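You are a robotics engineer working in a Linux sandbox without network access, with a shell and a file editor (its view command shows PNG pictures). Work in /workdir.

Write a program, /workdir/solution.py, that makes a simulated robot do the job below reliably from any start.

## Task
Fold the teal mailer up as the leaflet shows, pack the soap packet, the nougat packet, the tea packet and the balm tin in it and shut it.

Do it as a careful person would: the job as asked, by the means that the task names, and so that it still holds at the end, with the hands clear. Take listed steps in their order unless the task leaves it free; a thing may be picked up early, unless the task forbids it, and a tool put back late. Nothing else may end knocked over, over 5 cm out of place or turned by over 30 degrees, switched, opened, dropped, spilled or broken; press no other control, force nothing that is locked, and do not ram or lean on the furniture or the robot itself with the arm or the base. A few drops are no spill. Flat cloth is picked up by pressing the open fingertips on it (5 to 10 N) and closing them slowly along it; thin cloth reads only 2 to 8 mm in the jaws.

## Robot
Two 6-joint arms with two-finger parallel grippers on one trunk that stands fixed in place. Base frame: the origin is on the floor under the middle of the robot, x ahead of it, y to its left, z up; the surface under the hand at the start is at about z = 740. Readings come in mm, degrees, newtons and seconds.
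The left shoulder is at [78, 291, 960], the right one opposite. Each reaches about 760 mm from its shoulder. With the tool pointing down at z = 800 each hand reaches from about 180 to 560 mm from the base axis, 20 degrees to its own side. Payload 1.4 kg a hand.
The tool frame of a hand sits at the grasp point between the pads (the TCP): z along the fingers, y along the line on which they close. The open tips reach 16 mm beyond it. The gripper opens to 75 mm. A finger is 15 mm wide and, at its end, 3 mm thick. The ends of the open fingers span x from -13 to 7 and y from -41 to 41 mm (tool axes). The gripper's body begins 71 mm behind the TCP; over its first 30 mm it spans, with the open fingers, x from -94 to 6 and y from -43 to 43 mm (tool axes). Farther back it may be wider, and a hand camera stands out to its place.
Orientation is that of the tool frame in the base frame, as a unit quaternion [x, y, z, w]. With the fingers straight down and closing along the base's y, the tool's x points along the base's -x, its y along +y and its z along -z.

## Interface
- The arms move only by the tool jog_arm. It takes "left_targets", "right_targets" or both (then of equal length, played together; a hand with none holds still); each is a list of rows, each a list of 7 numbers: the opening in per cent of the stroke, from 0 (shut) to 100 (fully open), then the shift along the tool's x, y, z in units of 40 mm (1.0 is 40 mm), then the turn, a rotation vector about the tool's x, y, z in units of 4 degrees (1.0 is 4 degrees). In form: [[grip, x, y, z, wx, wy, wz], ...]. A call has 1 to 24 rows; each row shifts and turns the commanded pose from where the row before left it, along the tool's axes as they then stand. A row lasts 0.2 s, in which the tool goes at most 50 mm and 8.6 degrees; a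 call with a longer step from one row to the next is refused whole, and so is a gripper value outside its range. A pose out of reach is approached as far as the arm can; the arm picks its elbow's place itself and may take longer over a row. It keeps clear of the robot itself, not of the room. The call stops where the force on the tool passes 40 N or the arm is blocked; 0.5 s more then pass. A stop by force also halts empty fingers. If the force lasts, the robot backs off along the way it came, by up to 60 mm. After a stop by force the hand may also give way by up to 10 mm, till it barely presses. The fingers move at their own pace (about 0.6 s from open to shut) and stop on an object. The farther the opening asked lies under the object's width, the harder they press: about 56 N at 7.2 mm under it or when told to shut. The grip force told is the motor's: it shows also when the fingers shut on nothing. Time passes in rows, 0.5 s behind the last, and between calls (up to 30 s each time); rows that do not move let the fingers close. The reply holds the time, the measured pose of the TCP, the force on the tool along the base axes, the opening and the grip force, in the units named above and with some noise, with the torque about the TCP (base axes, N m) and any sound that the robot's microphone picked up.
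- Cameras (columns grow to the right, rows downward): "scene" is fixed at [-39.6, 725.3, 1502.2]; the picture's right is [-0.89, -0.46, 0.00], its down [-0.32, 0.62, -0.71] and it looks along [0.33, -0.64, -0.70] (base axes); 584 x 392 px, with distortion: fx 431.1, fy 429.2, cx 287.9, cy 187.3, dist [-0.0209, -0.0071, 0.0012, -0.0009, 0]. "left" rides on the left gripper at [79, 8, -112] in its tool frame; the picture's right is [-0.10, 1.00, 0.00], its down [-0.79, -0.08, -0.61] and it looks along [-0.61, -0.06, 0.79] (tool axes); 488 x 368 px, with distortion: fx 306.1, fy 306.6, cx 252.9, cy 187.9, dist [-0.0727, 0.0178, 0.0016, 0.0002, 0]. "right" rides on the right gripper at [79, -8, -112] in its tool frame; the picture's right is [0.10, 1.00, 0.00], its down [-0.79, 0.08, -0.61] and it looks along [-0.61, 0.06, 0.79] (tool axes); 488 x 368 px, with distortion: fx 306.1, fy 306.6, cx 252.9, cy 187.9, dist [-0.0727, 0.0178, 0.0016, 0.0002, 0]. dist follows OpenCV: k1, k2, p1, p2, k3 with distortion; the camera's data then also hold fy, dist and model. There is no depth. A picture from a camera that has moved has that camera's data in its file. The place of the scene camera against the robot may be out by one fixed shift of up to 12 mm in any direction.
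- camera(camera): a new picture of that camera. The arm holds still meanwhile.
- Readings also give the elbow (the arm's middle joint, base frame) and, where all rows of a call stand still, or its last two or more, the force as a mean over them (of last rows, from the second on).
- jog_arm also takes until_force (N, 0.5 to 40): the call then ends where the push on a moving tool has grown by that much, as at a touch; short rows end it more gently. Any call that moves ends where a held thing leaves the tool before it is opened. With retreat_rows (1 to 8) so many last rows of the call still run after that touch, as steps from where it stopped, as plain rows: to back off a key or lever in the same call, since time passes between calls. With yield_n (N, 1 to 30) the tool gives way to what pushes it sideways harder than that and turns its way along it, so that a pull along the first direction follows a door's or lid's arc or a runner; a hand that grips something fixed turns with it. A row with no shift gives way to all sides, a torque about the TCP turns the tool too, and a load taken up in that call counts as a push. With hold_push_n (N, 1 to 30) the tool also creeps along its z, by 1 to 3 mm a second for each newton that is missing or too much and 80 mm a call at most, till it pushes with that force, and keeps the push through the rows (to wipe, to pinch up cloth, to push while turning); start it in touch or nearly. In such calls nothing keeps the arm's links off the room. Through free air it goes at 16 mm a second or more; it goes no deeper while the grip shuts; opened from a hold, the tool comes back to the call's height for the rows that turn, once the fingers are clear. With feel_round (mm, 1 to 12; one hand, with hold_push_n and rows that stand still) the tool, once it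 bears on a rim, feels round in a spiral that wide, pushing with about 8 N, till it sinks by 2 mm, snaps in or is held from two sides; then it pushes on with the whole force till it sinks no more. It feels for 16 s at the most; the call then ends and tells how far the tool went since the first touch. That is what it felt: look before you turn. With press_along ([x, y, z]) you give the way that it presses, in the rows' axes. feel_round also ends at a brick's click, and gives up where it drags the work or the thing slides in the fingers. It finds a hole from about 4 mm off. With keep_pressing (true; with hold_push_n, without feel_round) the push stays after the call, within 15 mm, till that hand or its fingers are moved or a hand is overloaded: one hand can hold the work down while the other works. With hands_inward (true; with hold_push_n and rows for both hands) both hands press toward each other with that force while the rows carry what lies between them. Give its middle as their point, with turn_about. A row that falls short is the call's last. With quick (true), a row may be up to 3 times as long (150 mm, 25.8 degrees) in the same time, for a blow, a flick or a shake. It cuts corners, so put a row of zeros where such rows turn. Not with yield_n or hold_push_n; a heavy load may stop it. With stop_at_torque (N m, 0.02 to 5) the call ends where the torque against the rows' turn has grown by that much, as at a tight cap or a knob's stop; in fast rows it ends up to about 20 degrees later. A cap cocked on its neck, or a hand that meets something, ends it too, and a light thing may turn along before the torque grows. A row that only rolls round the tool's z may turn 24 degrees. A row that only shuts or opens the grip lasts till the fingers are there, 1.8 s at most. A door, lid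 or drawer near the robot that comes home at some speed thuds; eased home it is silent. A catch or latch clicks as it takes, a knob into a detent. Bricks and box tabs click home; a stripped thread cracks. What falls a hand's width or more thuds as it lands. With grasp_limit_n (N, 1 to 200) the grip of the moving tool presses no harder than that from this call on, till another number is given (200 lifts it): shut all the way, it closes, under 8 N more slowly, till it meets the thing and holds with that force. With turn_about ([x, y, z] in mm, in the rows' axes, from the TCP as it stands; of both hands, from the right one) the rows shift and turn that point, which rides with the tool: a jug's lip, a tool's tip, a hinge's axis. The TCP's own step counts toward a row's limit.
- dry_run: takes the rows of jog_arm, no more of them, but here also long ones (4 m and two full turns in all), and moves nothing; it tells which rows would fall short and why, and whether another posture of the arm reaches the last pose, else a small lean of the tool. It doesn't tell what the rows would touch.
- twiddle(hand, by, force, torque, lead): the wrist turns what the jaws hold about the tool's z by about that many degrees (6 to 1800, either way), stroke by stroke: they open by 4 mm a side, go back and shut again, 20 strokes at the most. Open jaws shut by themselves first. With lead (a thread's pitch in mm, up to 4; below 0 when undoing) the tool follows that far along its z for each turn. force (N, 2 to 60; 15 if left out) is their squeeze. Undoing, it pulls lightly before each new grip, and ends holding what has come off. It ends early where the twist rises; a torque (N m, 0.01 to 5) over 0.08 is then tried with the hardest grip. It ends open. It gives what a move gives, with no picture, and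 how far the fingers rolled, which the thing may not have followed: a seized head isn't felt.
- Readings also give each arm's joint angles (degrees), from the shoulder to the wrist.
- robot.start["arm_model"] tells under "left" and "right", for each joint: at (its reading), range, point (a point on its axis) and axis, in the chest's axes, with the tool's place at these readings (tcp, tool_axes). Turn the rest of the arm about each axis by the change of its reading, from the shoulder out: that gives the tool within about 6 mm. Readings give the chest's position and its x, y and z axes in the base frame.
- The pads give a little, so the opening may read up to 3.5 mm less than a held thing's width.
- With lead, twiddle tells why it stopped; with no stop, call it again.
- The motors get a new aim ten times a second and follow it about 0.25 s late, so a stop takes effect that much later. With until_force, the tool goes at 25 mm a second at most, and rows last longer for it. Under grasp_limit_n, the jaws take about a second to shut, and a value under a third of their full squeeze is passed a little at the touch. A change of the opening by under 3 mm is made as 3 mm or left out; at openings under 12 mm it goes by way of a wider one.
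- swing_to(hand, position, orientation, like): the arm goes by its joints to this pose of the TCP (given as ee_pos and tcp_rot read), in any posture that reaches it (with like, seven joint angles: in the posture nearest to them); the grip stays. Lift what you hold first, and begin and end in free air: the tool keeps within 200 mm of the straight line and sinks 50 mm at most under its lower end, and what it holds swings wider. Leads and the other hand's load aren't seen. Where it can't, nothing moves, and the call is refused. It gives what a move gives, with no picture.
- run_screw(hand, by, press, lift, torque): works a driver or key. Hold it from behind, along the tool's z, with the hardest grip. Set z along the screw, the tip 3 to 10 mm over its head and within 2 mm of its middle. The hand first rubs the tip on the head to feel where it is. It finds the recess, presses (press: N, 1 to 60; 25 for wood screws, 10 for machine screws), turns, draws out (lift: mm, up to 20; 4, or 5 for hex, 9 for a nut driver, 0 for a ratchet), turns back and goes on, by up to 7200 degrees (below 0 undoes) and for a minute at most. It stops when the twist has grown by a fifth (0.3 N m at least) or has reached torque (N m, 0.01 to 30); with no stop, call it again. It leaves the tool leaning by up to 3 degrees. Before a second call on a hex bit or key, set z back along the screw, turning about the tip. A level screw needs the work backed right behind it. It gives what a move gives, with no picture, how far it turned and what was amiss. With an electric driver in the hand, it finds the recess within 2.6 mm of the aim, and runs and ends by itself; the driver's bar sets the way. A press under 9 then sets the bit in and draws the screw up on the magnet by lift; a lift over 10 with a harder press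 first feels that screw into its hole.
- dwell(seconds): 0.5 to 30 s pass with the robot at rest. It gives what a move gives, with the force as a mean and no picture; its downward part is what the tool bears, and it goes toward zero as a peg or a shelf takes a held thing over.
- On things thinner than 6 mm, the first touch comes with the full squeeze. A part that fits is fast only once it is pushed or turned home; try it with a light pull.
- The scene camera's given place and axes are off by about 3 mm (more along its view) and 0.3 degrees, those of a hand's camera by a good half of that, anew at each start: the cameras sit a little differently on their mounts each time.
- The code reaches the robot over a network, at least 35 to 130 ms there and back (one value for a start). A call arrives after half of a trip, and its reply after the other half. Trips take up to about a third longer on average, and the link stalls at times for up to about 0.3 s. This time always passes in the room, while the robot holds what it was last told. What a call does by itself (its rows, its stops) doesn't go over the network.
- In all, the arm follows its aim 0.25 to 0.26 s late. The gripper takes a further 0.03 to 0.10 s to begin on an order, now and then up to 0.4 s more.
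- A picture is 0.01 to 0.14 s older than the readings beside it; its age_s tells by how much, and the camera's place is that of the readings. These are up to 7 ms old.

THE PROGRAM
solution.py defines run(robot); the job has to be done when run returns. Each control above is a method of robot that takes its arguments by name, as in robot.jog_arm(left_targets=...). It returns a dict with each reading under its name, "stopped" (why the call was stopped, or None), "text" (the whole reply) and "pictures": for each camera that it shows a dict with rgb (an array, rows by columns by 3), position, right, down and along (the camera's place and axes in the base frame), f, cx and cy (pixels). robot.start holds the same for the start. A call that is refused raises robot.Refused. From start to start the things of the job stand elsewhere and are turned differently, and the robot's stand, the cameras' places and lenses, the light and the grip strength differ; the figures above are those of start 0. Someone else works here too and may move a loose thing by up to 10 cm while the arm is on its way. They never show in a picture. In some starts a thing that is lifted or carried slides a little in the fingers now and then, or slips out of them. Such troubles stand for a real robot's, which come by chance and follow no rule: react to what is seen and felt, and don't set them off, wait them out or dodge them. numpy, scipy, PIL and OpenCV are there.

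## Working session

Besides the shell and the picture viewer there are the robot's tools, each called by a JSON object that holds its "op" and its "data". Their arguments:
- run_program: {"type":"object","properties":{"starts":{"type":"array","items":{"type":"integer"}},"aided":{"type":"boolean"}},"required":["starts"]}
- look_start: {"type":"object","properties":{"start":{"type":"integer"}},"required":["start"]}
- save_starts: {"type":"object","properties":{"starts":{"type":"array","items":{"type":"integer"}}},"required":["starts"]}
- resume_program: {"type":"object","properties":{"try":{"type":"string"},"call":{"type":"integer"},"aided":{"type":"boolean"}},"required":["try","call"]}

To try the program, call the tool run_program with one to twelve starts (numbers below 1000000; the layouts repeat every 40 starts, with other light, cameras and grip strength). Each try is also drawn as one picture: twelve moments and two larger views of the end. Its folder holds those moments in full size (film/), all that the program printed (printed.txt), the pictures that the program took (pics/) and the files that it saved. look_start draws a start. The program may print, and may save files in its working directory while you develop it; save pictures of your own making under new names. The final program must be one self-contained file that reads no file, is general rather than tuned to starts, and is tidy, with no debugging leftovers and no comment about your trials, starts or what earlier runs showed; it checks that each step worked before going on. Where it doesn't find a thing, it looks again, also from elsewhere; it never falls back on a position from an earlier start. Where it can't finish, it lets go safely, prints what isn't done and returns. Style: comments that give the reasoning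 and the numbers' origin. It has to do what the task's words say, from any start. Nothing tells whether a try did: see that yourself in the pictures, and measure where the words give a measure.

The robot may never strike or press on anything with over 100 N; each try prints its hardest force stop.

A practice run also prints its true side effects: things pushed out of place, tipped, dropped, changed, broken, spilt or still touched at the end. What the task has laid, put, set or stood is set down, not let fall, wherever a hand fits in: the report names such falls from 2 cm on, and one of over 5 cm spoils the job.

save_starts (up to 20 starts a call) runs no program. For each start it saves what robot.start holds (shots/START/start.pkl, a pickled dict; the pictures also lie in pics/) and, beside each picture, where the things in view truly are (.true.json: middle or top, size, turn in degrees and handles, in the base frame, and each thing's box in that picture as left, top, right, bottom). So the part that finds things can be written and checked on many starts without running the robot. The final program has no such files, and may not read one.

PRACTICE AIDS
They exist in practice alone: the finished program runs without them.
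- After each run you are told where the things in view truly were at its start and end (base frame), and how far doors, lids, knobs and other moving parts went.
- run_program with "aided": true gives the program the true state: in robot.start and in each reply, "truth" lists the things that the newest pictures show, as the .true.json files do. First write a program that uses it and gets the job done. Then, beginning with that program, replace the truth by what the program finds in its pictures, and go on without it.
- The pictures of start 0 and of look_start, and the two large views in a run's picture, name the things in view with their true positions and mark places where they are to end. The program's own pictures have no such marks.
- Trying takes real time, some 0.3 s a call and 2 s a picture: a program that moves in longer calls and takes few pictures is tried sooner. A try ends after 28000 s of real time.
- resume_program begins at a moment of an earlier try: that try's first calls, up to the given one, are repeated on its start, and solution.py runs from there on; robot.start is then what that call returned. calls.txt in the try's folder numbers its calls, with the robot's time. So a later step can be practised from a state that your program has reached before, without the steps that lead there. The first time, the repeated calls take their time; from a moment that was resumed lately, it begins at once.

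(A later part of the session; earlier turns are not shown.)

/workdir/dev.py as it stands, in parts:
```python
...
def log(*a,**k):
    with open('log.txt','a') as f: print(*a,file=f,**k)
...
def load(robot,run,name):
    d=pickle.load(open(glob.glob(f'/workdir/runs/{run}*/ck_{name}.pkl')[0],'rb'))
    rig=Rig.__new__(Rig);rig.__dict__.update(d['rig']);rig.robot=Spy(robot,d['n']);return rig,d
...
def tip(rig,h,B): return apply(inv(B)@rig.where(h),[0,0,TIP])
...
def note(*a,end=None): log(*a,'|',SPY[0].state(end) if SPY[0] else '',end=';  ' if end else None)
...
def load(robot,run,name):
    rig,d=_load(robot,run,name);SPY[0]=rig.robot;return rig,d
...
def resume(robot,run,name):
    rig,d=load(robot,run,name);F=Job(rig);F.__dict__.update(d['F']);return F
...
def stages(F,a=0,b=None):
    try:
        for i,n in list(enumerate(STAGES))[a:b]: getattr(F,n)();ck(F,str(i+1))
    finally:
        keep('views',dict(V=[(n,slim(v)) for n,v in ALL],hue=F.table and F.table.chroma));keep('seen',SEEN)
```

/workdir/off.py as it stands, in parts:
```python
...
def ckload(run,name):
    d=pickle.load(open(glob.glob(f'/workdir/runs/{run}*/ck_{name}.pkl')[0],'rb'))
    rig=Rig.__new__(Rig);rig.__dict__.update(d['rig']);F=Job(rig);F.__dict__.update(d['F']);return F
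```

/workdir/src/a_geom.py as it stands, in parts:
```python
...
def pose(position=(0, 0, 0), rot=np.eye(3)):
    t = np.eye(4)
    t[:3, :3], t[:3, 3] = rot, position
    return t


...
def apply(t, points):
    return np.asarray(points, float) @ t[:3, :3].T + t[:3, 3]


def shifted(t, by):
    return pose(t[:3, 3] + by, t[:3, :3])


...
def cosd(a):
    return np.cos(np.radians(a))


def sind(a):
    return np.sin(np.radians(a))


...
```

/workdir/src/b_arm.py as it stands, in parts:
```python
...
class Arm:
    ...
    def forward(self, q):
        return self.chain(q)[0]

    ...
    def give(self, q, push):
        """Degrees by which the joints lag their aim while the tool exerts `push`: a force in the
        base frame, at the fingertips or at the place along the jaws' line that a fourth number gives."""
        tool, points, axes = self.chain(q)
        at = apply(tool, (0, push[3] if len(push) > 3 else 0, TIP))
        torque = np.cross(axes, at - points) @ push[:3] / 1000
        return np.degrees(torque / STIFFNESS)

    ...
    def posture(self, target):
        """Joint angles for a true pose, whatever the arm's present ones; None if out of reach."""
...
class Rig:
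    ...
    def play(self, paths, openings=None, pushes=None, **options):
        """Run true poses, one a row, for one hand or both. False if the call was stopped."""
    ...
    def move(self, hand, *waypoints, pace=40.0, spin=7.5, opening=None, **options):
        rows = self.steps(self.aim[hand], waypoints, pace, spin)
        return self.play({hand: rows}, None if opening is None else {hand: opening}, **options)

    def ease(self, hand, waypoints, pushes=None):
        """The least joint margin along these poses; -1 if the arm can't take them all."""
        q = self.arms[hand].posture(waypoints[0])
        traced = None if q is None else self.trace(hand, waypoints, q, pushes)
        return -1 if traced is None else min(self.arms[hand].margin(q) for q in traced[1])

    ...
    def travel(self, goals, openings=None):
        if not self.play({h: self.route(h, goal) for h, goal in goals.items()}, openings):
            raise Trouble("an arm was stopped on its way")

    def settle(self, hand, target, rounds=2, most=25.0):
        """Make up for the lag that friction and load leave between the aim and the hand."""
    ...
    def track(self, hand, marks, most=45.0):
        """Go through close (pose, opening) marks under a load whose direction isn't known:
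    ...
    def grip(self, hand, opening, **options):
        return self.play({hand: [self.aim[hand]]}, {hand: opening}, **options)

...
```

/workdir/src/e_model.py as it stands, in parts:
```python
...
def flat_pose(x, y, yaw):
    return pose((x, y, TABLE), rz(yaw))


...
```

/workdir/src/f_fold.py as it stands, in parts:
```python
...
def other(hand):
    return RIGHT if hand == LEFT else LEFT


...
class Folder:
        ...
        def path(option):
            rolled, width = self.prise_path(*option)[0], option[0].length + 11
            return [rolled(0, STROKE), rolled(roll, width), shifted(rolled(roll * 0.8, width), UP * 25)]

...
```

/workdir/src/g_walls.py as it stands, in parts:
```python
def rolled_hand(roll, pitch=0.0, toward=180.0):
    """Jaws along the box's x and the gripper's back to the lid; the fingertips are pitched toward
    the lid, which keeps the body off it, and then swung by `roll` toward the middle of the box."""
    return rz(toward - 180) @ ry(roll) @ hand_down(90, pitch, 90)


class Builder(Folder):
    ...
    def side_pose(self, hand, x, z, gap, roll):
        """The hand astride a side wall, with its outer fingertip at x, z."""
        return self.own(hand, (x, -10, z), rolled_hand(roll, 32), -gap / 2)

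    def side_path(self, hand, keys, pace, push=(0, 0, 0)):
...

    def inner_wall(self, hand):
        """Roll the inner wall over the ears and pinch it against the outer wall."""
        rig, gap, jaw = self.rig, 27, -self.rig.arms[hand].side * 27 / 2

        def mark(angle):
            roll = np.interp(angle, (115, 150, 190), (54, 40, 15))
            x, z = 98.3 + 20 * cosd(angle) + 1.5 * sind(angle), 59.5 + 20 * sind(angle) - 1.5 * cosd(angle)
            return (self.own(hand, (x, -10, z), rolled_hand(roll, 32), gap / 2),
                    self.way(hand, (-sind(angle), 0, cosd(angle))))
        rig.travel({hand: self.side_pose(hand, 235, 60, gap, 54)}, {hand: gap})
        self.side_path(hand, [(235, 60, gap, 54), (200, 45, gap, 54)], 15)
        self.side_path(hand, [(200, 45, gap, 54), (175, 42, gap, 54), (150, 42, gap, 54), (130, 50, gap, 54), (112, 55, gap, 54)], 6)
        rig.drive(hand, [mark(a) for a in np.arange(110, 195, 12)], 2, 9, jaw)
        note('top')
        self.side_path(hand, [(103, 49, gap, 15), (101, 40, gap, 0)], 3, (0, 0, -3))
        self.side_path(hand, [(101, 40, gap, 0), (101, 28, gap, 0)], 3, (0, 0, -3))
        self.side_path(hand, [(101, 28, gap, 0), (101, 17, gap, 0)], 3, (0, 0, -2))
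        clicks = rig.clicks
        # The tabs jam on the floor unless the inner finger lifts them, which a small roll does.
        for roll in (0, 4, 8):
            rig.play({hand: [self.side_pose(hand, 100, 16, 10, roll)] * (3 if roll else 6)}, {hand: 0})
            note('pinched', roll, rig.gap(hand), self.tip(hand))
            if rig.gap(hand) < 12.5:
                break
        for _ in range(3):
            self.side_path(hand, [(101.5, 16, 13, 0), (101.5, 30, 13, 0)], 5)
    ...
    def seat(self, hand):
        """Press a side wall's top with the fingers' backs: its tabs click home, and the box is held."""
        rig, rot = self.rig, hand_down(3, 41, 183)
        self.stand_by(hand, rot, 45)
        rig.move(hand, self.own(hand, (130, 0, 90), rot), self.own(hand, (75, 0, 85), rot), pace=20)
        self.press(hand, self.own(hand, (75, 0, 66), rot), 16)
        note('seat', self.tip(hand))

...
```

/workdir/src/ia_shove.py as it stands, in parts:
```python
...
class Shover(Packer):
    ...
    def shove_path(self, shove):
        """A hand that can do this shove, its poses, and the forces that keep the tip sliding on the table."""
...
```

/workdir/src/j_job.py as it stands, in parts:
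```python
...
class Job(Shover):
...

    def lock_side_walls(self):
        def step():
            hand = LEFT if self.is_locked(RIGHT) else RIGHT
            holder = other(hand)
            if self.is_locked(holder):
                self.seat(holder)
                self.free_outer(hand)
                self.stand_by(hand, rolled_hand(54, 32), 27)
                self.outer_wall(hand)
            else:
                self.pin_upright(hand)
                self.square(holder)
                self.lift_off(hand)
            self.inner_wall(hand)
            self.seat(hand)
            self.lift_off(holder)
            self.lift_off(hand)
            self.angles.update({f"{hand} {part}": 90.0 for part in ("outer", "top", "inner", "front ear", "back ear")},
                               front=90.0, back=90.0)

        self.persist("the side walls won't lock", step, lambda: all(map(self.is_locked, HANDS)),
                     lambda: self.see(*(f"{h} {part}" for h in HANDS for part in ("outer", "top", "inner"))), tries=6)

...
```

```bash
cd /workdir && sed -n '/== ck 9/,$p' runs/094_start3/log.txt | cut -c1-200 | head -60;  echo ----; sed -n '/== ck 6/,$p' runs/094_start4/log.txt | cut -c1-200 | head -60
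```

```text
== ck 9 at call 658 t=1076
pin [15.  -6.8  1.2] [-0.4 -0.7 18.5] | #661 
rails [-88.6  -5.7  56.2] | #664 B=73 lo=14 li=25
square [-90.8  -6.1  48.6] [ 0.1  2.1 15.2] | #665 F=89 B=87 lfe=76 rfe=81 lbe=73 rbe=77 li=21
    [200.  45.  27.  54.] [203.  -8.  50.] 26.9 | #669 rfe=79 lt=-0 ro=20 rt=6 ri=37
    [112.  55.  27.  54.] [118.  -9.  51.] 26.9 | #670 rfe=89 rbe=89 ro=85 rt=3
top | #679 ro=81 rt=14 ri=111
    [101.  40.  27.   0.] [101.  -8.  40.] 27.1 | #680 ro=88 ri=129
    [101.  28.  27.   0.] [99. -9. 28.] 27.1 | #681 ro=90 ri=138
    [101.  17.  27.   0.] [100.  -8.  23.] 27.4 | #682 rt=16
pinched 0 8.2 [95.6 -7.2 21.8] | #683 rt=56 ri=123
    [101.5  30.   13.    0. ] [101.  -8.  28.] 14.2 | #684 rt=49
again 8.2 | #685 lo=16 rt=57
light 9.4 | #686 ri=121
slid [ 96.  -10.3  12.5] 9.1 | #687 rt=60 ri=119
    [101.5  30.   13.    0. ] [101. -11.  25.] 13.4 | #689 rt=52 ri=122
again 8.4 | #690 rt=57
light 9.4 | #691 y=0 tilt=2
slid [ 97.9 -10.9  12.3] 9.1 | #692 lfe=74 lbe=70 rt=60 ri=119 tilt=0
    [101.5  30.   13.    0. ] [102. -12.  24.] 13.4 | #694 rt=52 ri=122
again 8.4 | #695 rt=58 tilt=2
light 8.4 | #696 
slid [ 99.  -13.   17.7] 8.4 | #697 lfe=72 lbe=67 rt=60 ri=120 tilt=0
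off | #700 lo=14 ro=78 rt=34 ri=81 y=-2 tilt=2
seat [80.2  1.7 61.1] | #703 rfe=86 rbe=85 ro=52 rt=31 ri=90 tilt=0
SEE [444.  -0.] -91.0 err -5 2 0.8 lfe~79 rfe~90 lo~17 lt~1 li~26 ro~50 rt~58 ri~89 0.92 | #718 rfe=82 lo=22 li=18 ri=77
pin [16.  -5.3  1.2] [ 0.1  0.1 17.5] | #721 F=85 B=79 rbe=78
rails [-85.2  -7.8  54.3] | #724 lo=18
square [-87.  -14.3  49.3] [ 1.7  2.2 14. ] | #725 F=92 lfe=70 rfe=88 rbe=77 lo=0 ro=47
    [200.  45.  27.  54.] [202.  -8.  46.] 26.9 | #729 
    [112.  55.  27.  54.] [117. -11.  49.] 26.9 | #730 rbe=83 ro=70
top | #739 rbe=87 ro=82 ri=85
    [101.  40.  27.   0.] [103.  -7.  55.] 27.4 | #740 rbe=93 lo=2 ro=88 rt=17 ri=104
    [101.  28.  27.   0.] [101.  -6.  35.] 27.6 | #741 rbe=89 ro=89 rt=36 ri=110
    [101.  17.  27.   0.] [100.  -5.  31.] 27.8 | #742 rt=39
pinched 0 9.1 [95.2 -3.2 29. ] | #743 rfe=90 rt=51 ri=125
    [101.5  30.   13.    0. ] [100.  -2.  31.] 15.6 | #744 rt=43 ri=123
again 8.6 | #745 rt=54
light 11.8 | #746 rt=52 ri=122
slid [95.5 -6.9 11.7] 10.8 | #747 rt=56 x=448
    [101.5  30.   13.    0. ] [103. -11.  24.] 13.7 | #749 ri=120 x=446 y=-4 yaw=-94 tilt=3
again 8.9 | #750 rt=58 ri=122
light 9.6 | #751 
slid [ 99.9 -15.9   9.5] 9.8 | #752 rt=60 ri=119 x=443 y=-6 tilt=0
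    [101.5  30.   13.    0. ] [103. -12.  24.] 12.7 | #754 lo=4 rt=56 x=445 tilt=4
again 8.9 | #755 rt=59
light 9.6 | #756 
slid [100.9 -16.3   8.1] 9.8 | #757 rt=60 x=442 tilt=0
off | #760 lfe=71 rbe=88 lo=2 ro=81 rt=38 ri=83 x=444
seat [82.8  0.7 58.5] | #763 ro=77 rt=52 ri=64
SEE [438.  -6.] -93.0 err -5 1 1.1 lfe~79 rfe~90 lt~5 li~14 ro~51 rt~74 ri~59 0.92 | #778 rfe=82 ro=51 rt=34 ri=76
pin [15.9 -6.4  1.5] [ 0.2  1.2 17.2] | #781 F=85 rbe=78
rails [-84.9  -7.9  54.2] | #784 B=81 lbe=65 lo=12
square [-86.9 -13.7  49.2] [ 0.6  0.4 14.4] | #785 F=92 B=79 lfe=69 rfe=88 rbe=76 lo=0 ro=47
    [200.  45.  27.  54.] [202.  -9.  47.] 26.9 | #789 
    [112.  55.  27.  54.] [118. -12.  50.] 26.9 | #790 rbe=82 ro=68
top | #799 rbe=86 ro=81 rt=30 ri=84
    [101.  40.  27.   0.] [100.  -7.  56.] 27.4 | #800 rbe=101 ro=90 rt=20 ri=96
    [101.  28.  27.   0.] [99. -6. 53.] 27.6 | #801 rfe=91 lo=2 ri=99
    [101.  17.  27.   0.] [100.  -3.  30.] 27.8 | #802 rfe=90 rbe=89 rt=38 ri=112
----
== ck 6 at call 344 t=546
  short 2.9 | #346 
  short 1.5 | #347 
prise [-163.    3.] (90, 25) caught 69.4 12.3 | #348 
  kept 51.6 13.9 | #349 li=49 y=0
  off | #351 li=19 y=-3
SEE [448.  -4.] -89.4 err -4 -1 -0.6  0.96 | #361 
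  short 3.7 | #363 
  short 2.6 | #364 
  short 0.6 | #365 x=451
prise [163.   3.] (90, 25) caught 70.3 11.6 | #366 
  kept 55.4 9.5 | #367 ri=50
  off | #369 ri=21 y=0
SEE [448.  -3.] -89.2 err -4 -3 -0.3  0.96 | #379 
pin [ 36.    9.5 -11.3] [ 0.8  0.2 25.5] | #382 
under [ -18.4 -104.3   10.4] | #385 
held | #404 F=142 B=77 lfe=-14 rfe=-14 x=458 y=2
off | #408 F=84 lfe=-1 rfe=-1
SEE [452.   0.] -91.6 err -6 -2 -0.5 F~87 0.96 | #418 
== ck 7 at call 418 t=659
pin [12.4 -7.7 -7.6] [ 1.6  1.3 24.9] | #421 
held | #436 B=70 lbe=130
off | #438 lbe=75
held | #449 F=95 lfe=28
off | #451 F=84 lfe=14 x=464 y=-3 yaw=-94
SEE [457.  -6.] -94.6 err -6 -3 -0.2 lfe~78 lbe~84 0.95 | #464 
gripped 3.2 | #468 lid=6 T=18 x=470
carried | #470 lid=-0 T=4 x=449 y=5 yaw=-91 tilt=16
put | #473 B=79 T=11 tilt=0
SEE [443.   3.] -91.1 err -6 -4 -0.5 lfe~78 lbe~84 0.95 | #483 
pin [-8.4 -8.8 -5.5] [ 1.4 -1.3 25.4] | #486 B=77
held | #501 B=72 rbe=124
off | #503 rbe=71
held | #517 F=75 rfe=134
off | #519 rfe=78
SEE [443.   4.] -90.9 err -6 -2 -0.3 lfe~79 rfe~78 rbe~79 0.94 | #532 
== ck 8 at call 532 t=816
pin [-8.6 -8.4 -4.7] [ 0.2 -0.9 25.3] | #536 
    [234.  14.   0.  54.] [235. -11.  15.] 0.0 | #538 
    [206.   5.   0.  54.] [210.  -7.   6.] 0.0 | #539 
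    [ 82.9 102.4   0.   54. ] [ 88. -10. 102.] 0.0 | #541 rfe=86 rbe=85 ro=79 rt=8 ri=38
    [190.  70.   0.  54.] [191. -10.  70.] 0.0 | #542 rfe=78 rbe=71 ro=37 rt=1 ri=23
SEE [443.   3.] -91.1 err -6 -3 -0.5 lfe~79 rbe~80 ro~38 0.93 | #555 
pin [15.7 -9.2 -1.7] [ 1.2  1.2 16.2] | #559 
    [234.  14.   0.  54.] [-233.  -13.   14.] 0.0 | #561 
    [206.   5.   0.  54.] [-209.   -9.    7.] 0.0 | #562 li=22
    [ 82.9 102.4   0.   54. ] [-84. -14. 103.] 0.0 | #564 F=68
    [190.  70.   0.  54.] [-189.  -12.   71.] 0.0 | #565 
SEE [443.   2.] -90.7 err -6 -4 -0.0 lfe~77 rbe~83 lo~0 li~11 0.92 | #578 
pin [15.1 -8.8 -1.7] [ 0.2  0.  15.1] | #582 
    [234.  14.   0.  54.] [-233.  -13.   14.] 0.0 | #584 
    [206.   5.   0.  54.] [-208.  -10.    6.] 0.0 | #585 
    [ 82.9 102.4   0.   54. ] [-84. -14. 102.] 0.0 | #587 
    [190.  70.   0.  54.] [-189.  -11.   72.] 0.0 | #588 
SEE [443.   2.] -90.9 err -7 -4 -0.3 lfe~77 lbe~88 lo~0 li~11 0.92 | #601 
pin [14.9 -9.8 -1.6] [ 0.7  0.5 17. ] | #605 
    [234.  14.   0.  54.] [-234.  -12.   15.] 0.0 | #607 
    [206.   5.   0.  54.] [-208.   -8.    6.] 0.0 | #608 li=24
    [ 82.9 102.4   0.   54. ] [-84. -12. 103.] 0.0 | #610 
    [190.  70.   0.  54.] [-189.  -10.   71.] 0.0 | #611 
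```

```bash
cd /workdir && sed -n '/== ck 2/,$p' runs/094_start6/log.txt | cut -c1-260 | head -14;  echo ----; grep -v "^  see" runs/094_start10/log.txt | cut -c1-330 | head -40; echo; sed -n '/== ck 1/,/== ck 3/p' runs/094_start3/log.txt | grep -v "^  see"| cut -c1-260
```

```text
== ck 2 at call 151 t=231
blank [416. -91.] 66 0.96 | #156 
shove left [195.   52.2 -90.  170. ] expect [ 433. -149.] 31 | #156 
   #162 stopped: stopped in row 24 (left hand): the arm was blocked (hand on something outside); the commanded pose is now the measured one
   lag [-143.  115.    0.] | #164 
blank [420. -86.] 68 0.95 | #170 
shove left [195.   52.2 -90.  170. ] expect [ 439. -144.] 33 | #170 
   #177 stopped: stopped in row 24 (left hand): the arm was blocked (hand on something outside); the commanded pose is now the measured one
   lag [-148.  115.    2.] | #179 
blank [420. -88.] 67 0.96 | #185 
shove left [195.   52.2 -90.  170. ] expect [ 438. -146.] 33 | #185 
   #191 stopped: stopped in row 24 (left hand): the arm was blocked; the commanded pose is now the measured one
   lag [-149.  115.   -0.] | #193 
blank [418. -90.] 67 0.97 | #199 
----
blank [ 304. -168.] -15 0.76 | #0 x=303 y=-163 yaw=-14
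calibrated [6, 6] 0.76 [ 303.1 -161.3] -13.4 | #39 
== ck 1 at call 39 t=58
spot soap packet [192. 116.] | #61 
spot nougat packet [276. 204.] | #61 
spot tea packet [ 244. -532.] | #61 
spot balm tin [ 464. -448.] | #61 
aside tea packet 180 0 -20 0 to [ 360. -470.] | #65 
  grip 44 43.6 5.5 [ 2.1  0.8 -2.5] | #73 
aside nougat packet 0 0 0 0 to [375. 470.] | #92 
  grip 30 0.0 10.2 [-1.4  1.1 -2.2] | #99 
TROUBLE the jaws missed the nougat packet | #99 
aside nougat packet 0 0 15 0 to [375. 470.] | #108 
  grip 30 29.2 6.8 [-0.8  1.  -1.7] | #115 
aside soap packet 180 -15 50 -20 to [495. 470.] | #129 
   #130 left hand out of reach, approached as far as the arm can: row 4 (row 4: the arm would meet the robot's body; short by 3.0 mm and 4.0 degrees)
TROUBLE an arm was stopped on its way | #131 
aside soap packet 180 -15 50 -20 to [495. 470.] | #139 
   #140 left hand out of reach, approached as far as the arm can: row 5 (row 5: the arm would meet the robot's body; short by 3.0 mm and 5.0 degrees)
TROUBLE an arm was stopped on its way | #141 
aside soap packet 180 -15 50 -20 to [495. 470.] | #149 
   #150 left hand out of reach, approached as far as the arm can: row 5 (row 5: the arm would meet the robot's body; short by 3.0 mm and 4.0 degrees)
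TROUBLE an arm was stopped on its way | #151 
aside soap packet 180 -15 50 -20 to [495. 470.] | #159 
   #160 left hand out of reach, approached as far as the arm can: row 5 (row 5: the arm would meet the robot's body; short by 4.0 mm and 6.0 degrees)
TROUBLE an arm was stopped on its way | #161 
aside soap packet 180 -15 50 -20 to [495. 470.] | #169 
   #170 left hand out of reach, approached as far as the arm can: row 5 (row 5: the arm would meet the robot's body; short by 4.0 mm and 6.0 degrees)
TROUBLE an arm was stopped on its way | #171 
rate(STAGES))[a:b]: getattr(F,n)();ck(F,str(i+1))
                                             ~~~~~~~~~~~~^^
  File "/workdir/src/i_things.py", line 199, in clear_table
    self.persist(f"the {thing.name} is still in the way", lambda: self.set_aside(thing), cleared)
    ~~~~~~~~~~~~^^^^^^^^^^^^^^^^^^^^^^^^^^^^^^^^^^^^^^^^^^^^^^^^^^^^^^^^^^^^^^^^^^^^^^^^^^^^^^^^^
  File "/workdir/src/i_things.py", line 214, in persist
    raise Trouble(complaint)
dev.Trouble: the soap packet is still in the way

wall 204

== ck 1 at call 39 t=59
spot soap packet [188. 456.] | #61 
spot nougat packet [272. 428.] | #61 
spot tea packet [ 384. -184.] | #61 
spot balm tin [ 420. -272.] | #61 
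aside soap packet 0 15 30 20 to [375. 470.] | #65 
   #69 left hand out of reach, approached as far as the arm can: row 2 (row 2: the arm would meet the robot's body; short by 4.0 mm and 0.0 degrees)
TROUBLE the left arm can't reach where it has to go | #74 
aside soap packet 0 0 15 0 to [375. 470.] | #84 
  grip 40 39.8 6.5 [-0.8  0.6 -1.1] | #91 
aside balm tin 0 0 15 0 to [ 375. -470.] | #109 
  grip 45 43.7 9.7 [-0.7 -0.4 -0.4] | #118 
aside tea packet 0 0 15 0 to [ 495. -470.] | #133 
  grip 44 43.4 6.8 [-0.2 -0.2 -1. ] | #140 
== ck 2 at call 152 t=238
blank [303. 164.] -49 0.96 | #157 
shove right [195.  -52.2  90.   65. ] expect [324. 170.] -37 | #157 
   lag [-15.  -7.   0.] | #164 x=331 y=178 yaw=-43
blank [325. 178.] -40 0.95 | #170 x=335 y=180 yaw=-41
shove left [-46.  275.8 270.   40. ] expect [310. 150.] -35 | #170 
   lag [10.  6. -2.] | #176 x=322 y=158 yaw=-37
blank [306. 145.] -34 0.95 | #182 x=316 y=147 yaw=-35
shove left [-111.   208.4  289.   170. ] expect [322.   8.] -10 | #182 
   #189 stopped: stopped in row 3 (left hand): the force on the tool passed its limit at 40 N (the readings are from after the stop); the commanded pose is now the measured one
   lag [12.  9.  3.] | #191 x=322 y=3 yaw=-14
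blank [316.   1.] -12 0.9 | #197 
shove right [ -40.  -114.6   90.    20. ] expect [318.  18.] -14 | #197 
   lag [ -2. -30.   2.] | #203 
blank [316.   6.] -14 0.91 | #209 y=8
shove left [-111.   208.4  289.    40. ] expect [326. -25.] -8 | #209 
   lag [-1.  4.  2.] | #216 x=317 y=-31
blank [313. -38.] -11 0.9 | #222 y=-36 yaw=-12
shove right [ -40.  -114.6   90.    40. ] expect [316.  -4.] -16 | #222 
   lag [ -1. -46.   2.] | #228 
blank [312. -23.] -15 0.9 | #234 y=-20 yaw=-16
shove right [ -40.  -114.6   90.    20. ] expect [315.  -6.] -17 | #234 
   lag [ -5. -32.   2.] | #240 
blank [313. -23.] -15 0.9 | #246 
shove left [-111.   208.4  289.    40. ] expect [322. -54.] -9 | #246 
   lag [-1.  4.  2.] | #253 x=313 y=-59 yaw=-14
blank [310. -67.] -12 0.89 | #259 y=-65
shove right [  80.  -114.6   90.    40. ] expect [320. -43.] -5 | #259 
   lag [-4. -6.  1.] | #265 x=322 y=-44 yaw=-9
blank [319. -42.] -6 0.9 | #271 x=324 y=-39
shove right [ -40.  -114.6   90.    40. ] expect [320.  -7.] -11 | #271 
   lag [-3. -7.  2.] | #277 x=327 y=-11
blank [322.  -7.] -9 0.91 | #283 y=-5 yaw=-11
shove left [-111.   208.4  289.    40. ] expect [334. -37.] -4 | #283 
   lag [11. 46.  2.] | #290 
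blank [330. -31.] -5 0.92 | #296 x=335 y=-29 yaw=-6
== ck 3 at call 296 t=504
```

```bash
cd /workdir && ls runs/094_start6 runs/094_start6/film; sed -n 156,166p runs/094_start6/calls.txt | cut -c1-400; cat off.py; cat mont.py
```

```text
runs/094_start6:
calls.txt
ck_1.pkl
ck_2.pkl
film
film.png
log.txt
pics
printed.txt
seen.pkl
solution.py
survey.pkl
views.pkl

runs/094_start6/film:
00_0s.png
01_37s.png
02_63s.png
03_98s.png
04_140s.png
05_179s.png
06_254s.png
07_320s.png
08_445s.png
09_616s.png
10_683s.png
11_761s.png
156 235.0 s camera
157 238.9 s jog_arm
158 244.2 s jog_arm
159 245.2 s jog_arm
160 246.1 s jog_arm
161 248.7 s jog_arm
162 254.1 s jog_arm
163 254.8 s swing_to
164 255.6 s swing_to
165 260.2 s jog_arm
166 265.6 s jog_arm
from dev import *
def ckload(run,name):
    d=pickle.load(open(glob.glob(f'/workdir/runs/{run}*/ck_{name}.pkl')[0],'rb'))
    rig=Rig.__new__(Rig);rig.__dict__.update(d['rig']);F=Job(rig);F.__dict__.update(d['F']);return F
import sys,glob,cv2,numpy as np
# mont.py run cols scale pattern...
run=glob.glob(f'/workdir/runs/{sys.argv[1]}*')[0];cols=int(sys.argv[2]);s=float(sys.argv[3])
fs=sorted(glob.glob(run+'/pics/*.png'))
sel=sys.argv[4:]
if len(sel)==1 and sel[0].startswith('-'): fs=fs[int(sel[0]):]
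elif sel: fs=[f for p in sel for f in fs if f.split('/')[-1].startswith(p)]
ims=[]
for f in fs:
    im=cv2.resize(cv2.imread(f),(int(488*s),int(368*s)),interpolation=cv2.INTER_CUBIC if s>1 else cv2.INTER_AREA);cv2.putText(im,f.split('/')[-1][:-4],(4,14),0,.45,(0,0,255),1);ims.append(im)
while len(ims)%cols: ims.append(ims[0]*0)
cv2.imwrite('/workdir/v/m.png',np.vstack([np.hstack(ims[i:i+cols]) for i in range(0,len(ims),cols)]))
```

```bash
cd /workdir && python -c "
import cv2,numpy as np,glob
fs=sorted(glob.glob('runs/094_start6/film/*.png'))
ims=[cv2.imread(fs[i]) for i in (6,7)]
print(ims[0].shape)
cv2.imwrite('v/m.png',np.hstack(ims))
from off import *
F=ckload('094_start6','2');F.box=flat_pose(416,-91,66)
h,poses,pushes=F.shove_path(np.array([195,52.2,-90,170.]))
print(h,poses[0][:3,3],poses[0][:3,:3]*100,pushes[0])
arm=F.rig.arms[h];q=arm.posture(poses[0]);print(q)
tp=lambda q:apply(arm.forward(q),(0,0,TIP))
for f in np.eye(3): print(f,tp(q+arm.give(q,f))-tp(q))
"
```

```text
(400, 640, 3)
left [427.5 117.6 754.5] [[-22.9 -94.6  22.9]
 [-97.1  20.6 -12.1]
 [  6.7 -25.  -96.6]] [ 2.7 -1.2 -6. ]
[ 19.8  35.9 116.4  10.9  86.4  95.6]
[1. 0. 0.] [ 8.4 -0.5  3.6]
[0. 1. 0.] [-0.5  5.4 -2.2]
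[0. 0. 1.] [ 3.5 -2.2  3.6]
```

View /workdir/v/m.png

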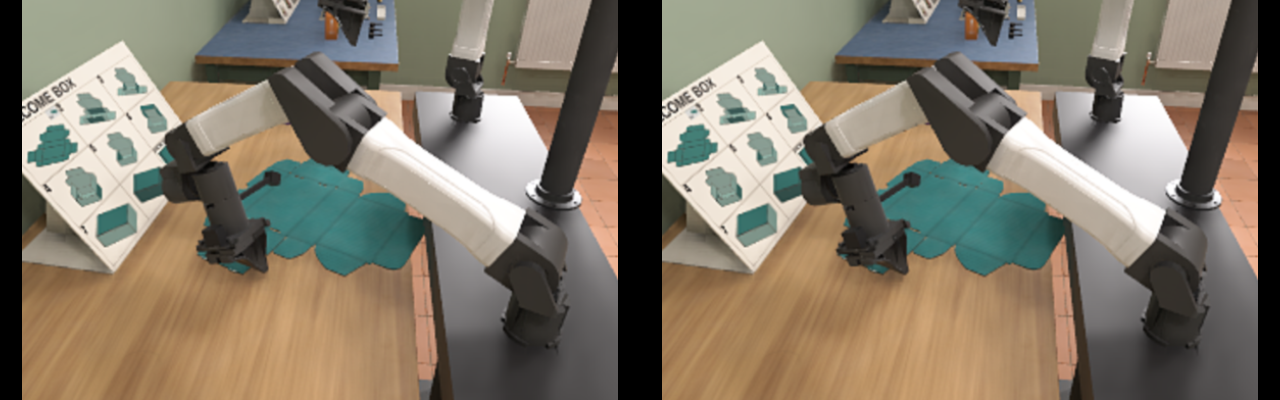

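```bash
cd /workdir && rm -rf bak/src_094 && cp -r src bak/src_094 && python - <<'EOF'
import re
p='src/g_walls.py';s=open(p).read()
a=s.index('    def inner_wall(self, hand):');b=s.index('        clicks = rig.clicks')
new='''    def crease_top(self, hand, outer=40.0, short=4.5):
        """The wall's top is a strip 7 mm wide between two creases, and a push would bend only the prised
        one. So the jaws clamp that one flat and turn about the other."""
        rig, back = self.rig, pose((0, 0, -70))
        axis = np.array([98.3 + 58 * cosd(outer), -10, CARD / 2 + 58 * sind(outer)])

        def mark(angle):
            return self.own(hand, axis + short * ry(-outer - angle)[:, 0], rolled_hand(90 - outer - angle, 32))

        start = shifted(mark(12), self.way(hand, 70 * ry(-outer - 12)[:, 0]))
        rig.travel({hand: start}, {hand: 50})
        rig.move(hand, mark(12), pace=12)
        rig.settle(hand, mark(12), most=10)
        lead = rig.aim[hand][:3, 3] - mark(12)[:3, 3]
        rig.play({hand: [rig.aim[hand]] * 7}, {hand: 0}, grasp_limit_n=30)
        note('clamped', rig.gap(hand), self.tip(hand))
        rig.move(hand, *(shifted(mark(a), lead) for a in np.linspace(12, 104, 20)), spin=5)
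        note('turned', rig.gap(hand), self.tip(hand))
        rig.move(hand, *(mark(a) for a in np.linspace(104, 54, 8)))
        rig.grip(hand, 30, grasp_limit_n=200)
        rig.move(hand, shifted(mark(62), self.way(hand, 70 * ry(-outer - 62)[:, 0])), pace=20)
        note('off')

    def inner_wall(self, hand):
        """Roll the inner wall over the ears and pinch it against the outer wall."""
        rig = self.rig
        rig.travel({hand: self.side_pose(hand, 215, 95, 36, 40)}, {hand: 36})
        self.side_path(hand, [(215, 95, 36, 40), (200, 36, 36, 54), (175, 33, 36, 54)], 15)
        # The upper finger pushes, on a path that would slide it toward the wall's free edge:
        # its friction then straightens the inner crease and leaves the bend to the other.
        for key in [(156, 39, 36, 54), (134, 48, 36, 52), (115, 52, 36, 45), (102, 54, 36, 30), (102, 49, 36, 15),
                    (102, 40, 33, 5), (101, 28, 29, 0), (101, 17, 27, 0)]:
            self.keys.append((self.side_pose(hand, *key), key[2]))
        rig.track(hand, self.keys)
        note('down', self.tip(hand, rig.arms[hand].side * rig.gap(hand) / 2))
'''
new=new.replace('''        for key in [(156, 39, 36, 54), (134, 48, 36, 52), (115, 52, 36, 45), (102, 54, 36, 30), (102, 49, 36, 15),
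                    (102, 40, 33, 5), (101, 28, 29, 0), (101, 17, 27, 0)]:
            self.keys.append((self.side_pose(hand, *key), key[2]))
        rig.track(hand, self.keys)
''','''        keys = [(156, 39, 36, 54), (134, 48, 36, 52), (115, 52, 36, 45), (102, 54, 36, 30), (102, 49, 36, 15),
                (102, 40, 33, 5), (101, 28, 29, 0), (101, 17, 27, 0)]
        rig.track(hand, [(self.side_pose(hand, *key), key[2]) for key in keys])
''')
s=s[:a]+new+s[b:]
open(p,'w').write(s)
p='src/j_job.py';s=open(p).read()
s=s.replace('''            self.inner_wall(hand)
            self.seat(hand)''','''            if hand not in creased:
                self.crease_top(hand)
                creased.add(hand)
            self.inner_wall(hand)
            self.seat(hand)''').replace('''    def lock_side_walls(self):
''','''    def lock_side_walls(self):
        creased = set()

''')
open(p,'w').write(s)
EOF
cat >> dev.py <<'EOF'
def auto(robot,*cands):
    """resume from whichever of the checkpoints 'run:ck' matches robot.start"""
    for c in cands:
        run,name=c.split(':')
        for f in glob.glob(f'/workdir/runs/{run}*/ck_{name}.pkl'):
            r=pickle.load(open(f,'rb'))['rig']['reading']
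            if np.abs(np.array(r['left_joint angles']+r['right_joint angles'])-np.array(robot.start['left_joint angles']+robot.start['right_joint angles'])).max()<0.25 and abs(r['time']-robot.start['time'])<3:
                log('resumed',f.split('/')[-2],name);return resume(robot,f.split('/')[-2]+'/',name),int(name)
    raise Exception('no checkpoint matches')
EOF
sed -i "s#runs/{run}\*/ck_{name}.pkl')\[0\],'rb'))#runs/{run}*/ck_{name}.pkl'.replace('/*/','/'))[0],'rb'))#" dev.py
cat > mg.sh <<'EOF'
# mg.sh end 'pre-code' run:ck ...  -> solution.py resuming at whichever checkpoint matches
end=$1; pre=$2; shift; shift
cat > /workdir/solution.py <<EOT
import sys;sys.path.insert(0,'/workdir')
import dev
from dev import *
@guarded
def run(robot):
    F,k=auto(robot,*'$*'.split())
    $pre
    stages(F,k,$end)
EOT
for c in "$@"; do grep -H "== ck ${c#*:} " /workdir/runs/${c%:*}*/log.txt | sed 's#/workdir/runs/##; s#/log.txt:==##'; done
EOF
sh mg.sh 10 "dev.DEBUG=True" 094:9
python - <<'EOF'
import sys;sys.path.insert(0,'/workdir')
from off import *
for run in ('094_start1','094_start3','094_start5'):
    F=ckload(run,'9')
    for hand in HANDS:
        outer=40;axis=np.array([98.3 + 58 * cosd(outer), -10, CARD / 2 + 58 * sind(outer)])
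        mark=lambda a:F.own(hand, axis + 4.5 * ry(-outer - a)[:, 0], rolled_hand(90 - outer - a, 32))
        print(run,hand,F.rig.ease(hand,[mark(a) for a in range(12,105,8)]), ry(-52)[:,0])
        if hand==RIGHT:
            T=inv(F.box)@mark(104);print(apply(T,HULL).round().tolist())
EOF
```

```text
094_start1 ck 9 at call 538 t=832
094_start3 ck 9 at call 658 t=1076
094_start5 ck 9 at call 577 t=914
094_start1 left 32.67737421810517 [0.6 0.  0.8]
094_start1 right 30.959347710136853 [0.6 0.  0.8]
[[64.0, 24.0, 149.0], [44.0, 8.0, 164.0], [14.0, 24.0, 79.0], [-7.0, 8.0, 94.0], [107.0, -61.0, 118.0], [87.0, -77.0, 133.0], [57.0, -61.0, 48.0], [36.0, -77.0, 63.0], [92.0, -158.0, 76.0], [7.0, -100.0, 137.0], [-22.0, -42.0, 158.0], [-27.0, -71.0, 120.0], [13.0, -71.0, 175.0]]
094_start3 left 29.44655081523925 [0.6 0.  0.8]
094_start3 right 33.50086232442413 [0.6 0.  0.8]
[[64.0, 24.0, 149.0], [44.0, 8.0, 164.0], [14.0, 24.0, 79.0], [-7.0, 8.0, 94.0], [107.0, -61.0, 118.0], [87.0, -77.0, 133.0], [57.0, -61.0, 48.0], [36.0, -77.0, 63.0], [92.0, -158.0, 76.0], [7.0, -100.0, 137.0], [-22.0, -42.0, 158.0], [-27.0, -71.0, 120.0], [13.0, -71.0, 175.0]]
094_start5 left 29.45287779536187 [0.6 0.  0.8]
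094_start5 right 31.517108495052895 [0.6 0.  0.8]
[[64.0, 24.0, 149.0], [44.0, 8.0, 164.0], [14.0, 24.0, 79.0], [-7.0, 8.0, 94.0], [107.0, -61.0, 118.0], [87.0, -77.0, 133.0], [57.0, -61.0, 48.0], [36.0, -77.0, 63.0], [92.0, -158.0, 76.0], [7.0, -100.0, 137.0], [-22.0, -42.0, 158.0], [-27.0, -71.0, 120.0], [13.0, -71.0, 175.0]]
```

```bash
cd /workdir && python - <<'EOF'
p='src/g_walls.py';s=open(p).read()
s=s.replace("outer=40.0, short=4.5","outer=33.0, short=4.5")
s=s.replace("""        rig, back = self.rig, pose((0, 0, -70))
        axis =""","""        rig = self.rig
        axis =""")
s=s.replace("""        start = shifted(mark(12), self.way(hand, 70 * ry(-outer - 12)[:, 0]))
        rig.travel({hand: start}, {hand: 50})
        rig.move(hand, mark(12), pace=12)
        rig.settle(hand, mark(12), most=10)
        lead = rig.aim[hand][:3, 3] - mark(12)[:3, 3]
""","""        start = shifted(mark(18), self.way(hand, 70 * ry(-outer - 24)[:, 0]))
        rig.travel({hand: start}, {hand: 50})
        rig.move(hand, mark(18), pace=12)
        rig.settle(hand, mark(18), most=10)
        lead = rig.aim[hand][:3, 3] - mark(18)[:3, 3]
""").replace("np.linspace(12, 104, 20)","np.linspace(18, 97, 18)").replace("np.linspace(104, 54, 8)","np.linspace(97, 58, 8)").replace("mark(62), self.way(hand, 70 * ry(-outer - 62)","mark(64), self.way(hand, 70 * ry(-outer - 64)")
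open(p,'w').write(s)
EOF
```

```text
(no output)
```

{"op": "resume_program", "data": {"try": "094_start1", "call": 538, "aided": true}}

```text
start 1: the program ran to its end; ended at 1061 s after 121 calls; force stops 0; side effects: none; picture: runs/095_start1/film.png
truly, at the start (base frame, mm): teal mailer middle [455.0, -31.0, 741.0], turned -176.0 degrees; soap packet middle [672.0, 163.0, 751.0], turned 48.0 degrees; teal mailer inside top [455.0, -35.0, 743.0], turned -176.0 degrees; nougat packet middle [485.0, 163.0, 750.0], turned 162.0 degrees; tea packet middle [357.0, -493.0, 751.0], turned -107.0 degrees; balm tin middle [510.0, -445.0, 751.0], turned -77.0 degrees; teal mailer right lid wing middle [358.0, -207.0, 741.0], turned to 0.0 degrees (shut 90.0, open 0.0); teal mailer right back ear middle [341.0, -122.0, 741.0], turned to 0.0 degrees (shut 90.0, open 0.0); teal mailer lid middle [466.0, -200.0, 741.0], turned to -0.0 degrees (shut 90.0, open 0.0); teal mailer tuck flap middle [470.0, -280.0, 741.0], turned to -0.0 degrees (shut 90.0, open 0.0); teal mailer back wall middle [460.0, -116.0, 741.0], turned to -0.0 degrees (shut 90.0, open 0.0); teal mailer right outer wall middle [328.0, -39.0, 741.0], turned to -0.0 degrees (shut 90.0, open 0.0); teal mailer right wall top middle [296.0, -41.0, 741.0], turned to -0.0 degrees (shut 90.0, open 0.0); teal mailer right inner wall middle [264.0, -42.0, 741.0], turned to -0.0 degrees (shut 90.0, open 0.0); teal mailer left lid wing middle [574.0, -194.0, 741.0], turned to 0.0 degrees (shut 90.0, open 0.0); teal mailer right front ear middle [330.0, 46.0, 741.0], turned to -0.0 degrees (shut 90.0, open 0.0)
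truly, at the end (base frame, mm): teal mailer middle [443.0, 2.0, 741.0], turned -90.0 degrees; soap packet middle [493.0, 476.0, 751.0], turned 111.0 degrees; teal mailer inside top [447.0, 2.0, 743.0], turned -90.0 degrees; nougat packet middle [363.0, 471.0, 750.0], turned -151.0 degrees; tea packet middle [357.0, -493.0, 751.0], turned -107.0 degrees; balm tin middle [510.0, -445.0, 751.0], turned -77.0 degrees; teal mailer right lid wing middle [502.0, -106.0, 855.0], turned to 0.2 degrees (shut 90.0, open 0.0); teal mailer right wall top middle [443.0, -93.0, 799.0], turned to 93.8 degrees (shut 90.0, open 0.0); teal mailer left lid wing middle [502.0, 110.0, 855.0], turned to -1.3 degrees (shut 90.0, open 0.0); teal mailer left wall top middle [443.0, 97.0, 799.0], turned to 93.4 degrees (shut 90.0, open 0.0); teal mailer tuck flap middle [498.0, 2.0, 934.0], turned to 15.0 degrees (shut 90.0, open 0.0); teal mailer right outer wall middle [443.0, -97.0, 771.0], turned to 89.5 degrees (shut 90.0, open 0.0); teal mailer right inner wall middle [443.0, -89.0, 771.0], turned to 85.4 degrees (shut 90.0, open 0.0); teal mailer left outer wall middle [443.0, 100.0, 771.0], turned to 89.5 degrees (shut 90.0, open 0.0); teal mailer left inner wall middle [443.0, 93.0, 771.0], turned to 85.9 degrees (shut 90.0, open 0.0); teal mailer front wall middle [386.0, 2.0, 770.0], turned to 89.4 degrees (shut 90.0, open 0.0)
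truly, parts that move: teal mailer right lid wing turns from 90 (shut) to 0 (open) degrees: 0 at the start, 0 to 0.3 on the way, 0.2 at the end; teal mailer right back ear turns from 90 (shut) to 0 (open) degrees: 0 at the start, -18.3 to 131.9 on the way, 89.5 at the end; teal mailer lid turns from 90 (shut) to 0 (open) degrees: -0 at the start, -1.4 to 8.8 on the way, -1.1 at the end; teal mailer tuck flap turns from 90 (shut) to 0 (open) degrees: -0 at the start, -0 to 49.1 on the way, 15 at the end; teal mailer back wall turns from 90 (shut) to 0 (open) degrees: -0 at the start, -0 to 142.8 on the way, 89.4 at the end; teal mailer right outer wall turns from 90 (shut) to 0 (open) degrees: -0 at the start, -0.1 to 90.4 on the way, 89.5 at the end; teal mailer right wall top turns from 90 (shut) to 0 (open) degrees: -0 at the start, -0 to 95 on the way, 93.8 at the end; teal mailer right inner wall turns from 90 (shut) to 0 (open) degrees: -0 at the start, -0 to 104.5 on the way, 85.4 at the end
```

```bash
cd /workdir; cut -c1-420 runs/095*/log.txt | head -60
```

```text
resumed 094_start1 9
pin [12.5 -3.7  4.1] [ 0.6 -1.4 20.7] | #541 F=77 B=73 lfe=78 rfe=81 lbe=72 rbe=75 lo=37 ro=39 ri=25 x=440 y=4 yaw=-90
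rails [-89.2  -1.   55.5] | #544 lo=13 lt=2 li=28
square [-92.1   0.1  48.3] [ 0.   2.9 16.3] | #545 F=89 B=85 lfe=75 rfe=83 lbe=70 lt=-1 li=19 ro=33
clamped 2.7 [149.5 -11.1  34.8] | #551 ro=30 rt=15 ri=8
turned 2.9 [142.  -10.1  41.8] | #552 rbe=78 ro=38 rt=76 ri=17
off | #555 ro=30 rt=38
    [175.  33.  36.  54.] [176.  -8.  35.] 35.6 | #557 rbe=75 ri=22
t -1 2 3 | rfe=85 rbe=82 ro=48 rt=42 ri=24;  lead [-1.  2.  2.] | #558 
t 0 2 1 | rfe=87 rbe=86 lo=15 ro=67;  lead [-1.  3.  3.] | #559 
t 0 0 0 | rfe=89 rbe=88 ro=84 rt=44;  lead [-0.  3.  3.] | #560 
t -1 -1 -1 | ro=90 rt=53 ri=29;  lead [-1.  2.  2.] | #561 
t -2 -3 -6 | rt=64 ri=35;  t -2 -2 -4 | rt=66;  t -2 -2 -2 | rt=69 ri=37;  lead [-7. -4. -8.] | #564 
t -3 -3 -3 | rt=86 ri=44;  t -3 -2 -2 | rt=88;  lead [-13.  -9. -12.] | #566 
t -2 -1 -1 | ro=89 rt=94 ri=56;  lead [-15. -10. -14.] | #567 
t -1 -1 1 | ri=67;  lead [-16. -11. -13.] | #568 
down [99.8 -8.8 15.6] | #568 
pinched 0 8.4 [95.3 -5.4 19.8] | #569 rt=76 ri=104 x=442 y=2
    [101.5  30.   13.    0. ] [103. -11.  25.] 13.4 | #570 lo=13 ri=103
again 8.5 | #571 rt=77 tilt=2
light 9.2 | #572 
   #573 heard: click, click
slid [ 97.1 -12.7  16.5] 9.5 | #573 rbe=90 ro=90 rt=80 ri=101 tilt=0
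off | #576 
seat [77.2 -0.1 60.4] | #579 rt=89 ri=91
SEE [451.  -1.] -89.9 err 9 -2 0.1 lt~1 li~22 ro~91 rt~91 ri~90 0.91 | #594 T=12
seat [78.1  0.2 60.3] | #597 B=88 rt=93 ri=88
ears in [-48.8   1.7  34.2] | #602 lfe=133 lbe=144 lo=22
spread [-43.    4.7  36.3] | #603 lfe=151 lbe=164 rt=94 ri=86
off | #604 
    [234.  14.   0.  54.] [-235.  -11.   14.] 0.0 | #607 
    [206.   5.   0.  54.] [-207.   -9.    7.] 0.0 | #608 
    [ 82.9 102.4   0.   54. ] [-86.  -9. 102.] 0.0 | #610 lo=82 lt=5 li=32
    [190.  70.   0.  54.] [-190.  -10.   69.] 0.0 | #611 lo=39 lt=1 li=23
clamped 2.5 [-150.3   -9.7   35.5] | #615 lfe=89 lo=32 lt=3 li=16
turned 2.7 [-140.4  -10.3   38.6] | #616 lbe=96 lt=68 li=30
off | #619 lt=34 li=23
    [175.  33.  36.  54.] [-176.   -7.   36.] 35.6 | #621 lo=30
t -1 -2 3 | lo=46 lt=35;  lead [-1. -2.  2.] | #622 
t -1 -1 0 | lo=63;  lead [-2. -3.  2.] | #623 
t 0 -1 0 | lo=79 lt=39;  lead [-2. -4.  2.] | #624 
t 1 0 0 | lo=90 lt=48 li=28;  lead [-1. -4.  2.] | #625 
t -1 2 -6 | lt=58 li=35;  t -1 3 -3 | lt=61 li=37;  lead [-4.  1. -5.] | #627 
t -4 5 -4 | lt=81 li=43;  t -5 4 -2 | lt=83;  t -4 2 0 | lo=89 lt=87;  t -2 2 -1 | lbe=89 lo=87;  lead [-17.  12. -12.] | #631 
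t -1 1 -4 | lo=89 lt=98 li=50;  lead [-18.  13. -15.] | #632 
t 0 1 0 | li=62;  lead [-18.  15. -15.] | #633 
down [-99.2  -9.7  16.4] | #633 
pinched 0 8.4 [-93.3  -9.5  17. ] | #634 lt=74 li=106
    [101.5  30.   13.    0. ] [-101.  -11.   25.] 13.4 | #635 lt=77 li=102
again 8.5 | #636 
light 9.2 | #637 
   #638 heard: click, click
slid [-93.5  -9.7  15.9] 9.5 | #638 lt=80 li=100
off | #641 
seat [-80.2   0.7  57. ] | #644 lt=94 li=86
SEE [452.  -2.] -90.2 err 9 -4 -0.2 lo~91 lt~91 ro~91 rt~92 ri~90 0.91 | #659 T=15
== ck 10 at call 659 t=1060
wall 301
```

```bash
cd /workdir && sh mg.sh 10 "ct=F.crease_top;F.crease_top=lambda h:ct(h,short=8.5 if h==RIGHT else 0.5)" 094_start1:9
```

```text
094_start1 ck 9 at call 538 t=832
```

{"op": "resume_program", "data": {"try": "094_start1", "call": 538, "aided": true}}

```text
start 1: the program ran to its end; ended at 1055 s after 122 calls; force stops 0; side effects: none; picture: runs/096_start1/film.png
truly, at the start (base frame, mm): teal mailer middle [455.0, -31.0, 741.0], turned -176.0 degrees; soap packet middle [672.0, 163.0, 751.0], turned 48.0 degrees; teal mailer inside top [455.0, -35.0, 743.0], turned -176.0 degrees; nougat packet middle [485.0, 163.0, 750.0], turned 162.0 degrees; tea packet middle [357.0, -493.0, 751.0], turned -107.0 degrees; balm tin middle [510.0, -445.0, 751.0], turned -77.0 degrees; teal mailer right lid wing middle [358.0, -207.0, 741.0], turned to 0.0 degrees (shut 90.0, open 0.0); teal mailer right back ear middle [341.0, -122.0, 741.0], turned to 0.0 degrees (shut 90.0, open 0.0); teal mailer lid middle [466.0, -200.0, 741.0], turned to -0.0 degrees (shut 90.0, open 0.0); teal mailer tuck flap middle [470.0, -280.0, 741.0], turned to -0.0 degrees (shut 90.0, open 0.0);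 teal mailer back wall middle [460.0, -116.0, 741.0], turned to -0.0 degrees (shut 90.0, open 0.0); teal mailer right outer wall middle [328.0, -39.0, 741.0], turned to -0.0 degrees (shut 90.0, open 0.0); teal mailer right wall top middle [296.0, -41.0, 741.0], turned to -0.0 degrees (shut 90.0, open 0.0); teal mailer right inner wall middle [264.0, -42.0, 741.0], turned to -0.0 degrees (shut 90.0, open 0.0); teal mailer left lid wing middle [574.0, -194.0, 741.0], turned to 0.0 degrees (shut 90.0, open 0.0); teal mailer right front ear middle [330.0, 46.0, 741.0], turned to -0.0 degrees (shut 90.0, open 0.0)
truly, at the end (base frame, mm): teal mailer middle [444.0, 2.0, 742.0], turned -89.0 degrees; soap packet middle [493.0, 476.0, 751.0], turned 111.0 degrees; teal mailer inside top [448.0, 2.0, 743.0], turned -89.0 degrees; nougat packet middle [363.0, 471.0, 750.0], turned -151.0 degrees; tea packet middle [357.0, -493.0, 751.0], turned -107.0 degrees; balm tin middle [510.0, -445.0, 751.0], turned -77.0 degrees; teal mailer right lid wing middle [503.0, -106.0, 855.0], turned to 0.2 degrees (shut 90.0, open 0.0); teal mailer right wall top middle [445.0, -93.0, 799.0], turned to 94.9 degrees (shut 90.0, open 0.0); teal mailer left lid wing middle [502.0, 111.0, 855.0], turned to -1.4 degrees (shut 90.0, open 0.0); teal mailer left wall top middle [443.0, 97.0, 799.0], turned to 90.6 degrees (shut 90.0, open 0.0); teal mailer tuck flap middle [497.0, 3.0, 934.0], turned to 17.2 degrees (shut 90.0, open 0.0); teal mailer right outer wall middle [445.0, -96.0, 771.0], turned to 89.6 degrees (shut 90.0, open 0.0); teal mailer right inner wall middle [445.0, -90.0, 770.0], turned to 85.5 degrees (shut 90.0, open 0.0); teal mailer left outer wall middle [443.0, 101.0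, 771.0], turned to 89.5 degrees (shut 90.0, open 0.0); teal mailer left inner wall middle [443.0, 94.0, 771.0], turned to 88.7 degrees (shut 90.0, open 0.0); teal mailer front wall middle [387.0, 2.0, 770.0], turned to 89.4 degrees (shut 90.0, open 0.0)
truly, parts that move: teal mailer right lid wing turns from 90 (shut) to 0 (open) degrees: 0 at the start, 0 to 0.3 on the way, 0.2 at the end; teal mailer right back ear turns from 90 (shut) to 0 (open) degrees: 0 at the start, 0 to 90 on the way, 89.5 at the end; teal mailer lid turns from 90 (shut) to 0 (open) degrees: -0 at the start, -1.3 to -0 on the way, -0.8 at the end; teal mailer tuck flap turns from 90 (shut) to 0 (open) degrees: -0 at the start, -0 to 17.2 on the way, 17.2 at the end; teal mailer back wall turns from 90 (shut) to 0 (open) degrees: -0 at the start, -0 to 89.4 on the way, 89.4 at the end; teal mailer right outer wall turns from 90 (shut) to 0 (open) degrees: -0 at the start, -0 to 90.4 on the way, 89.6 at the end; teal mailer right wall top turns from 90 (shut) to 0 (open) degrees: -0 at the start, -0 to 97.7 on the way, 94.9 at the end; teal mailer right inner wall turns from 90 (shut) to 0 (open) degrees: -0 at the start, -0 to 110.2 on the way, 85.5 at the end
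```

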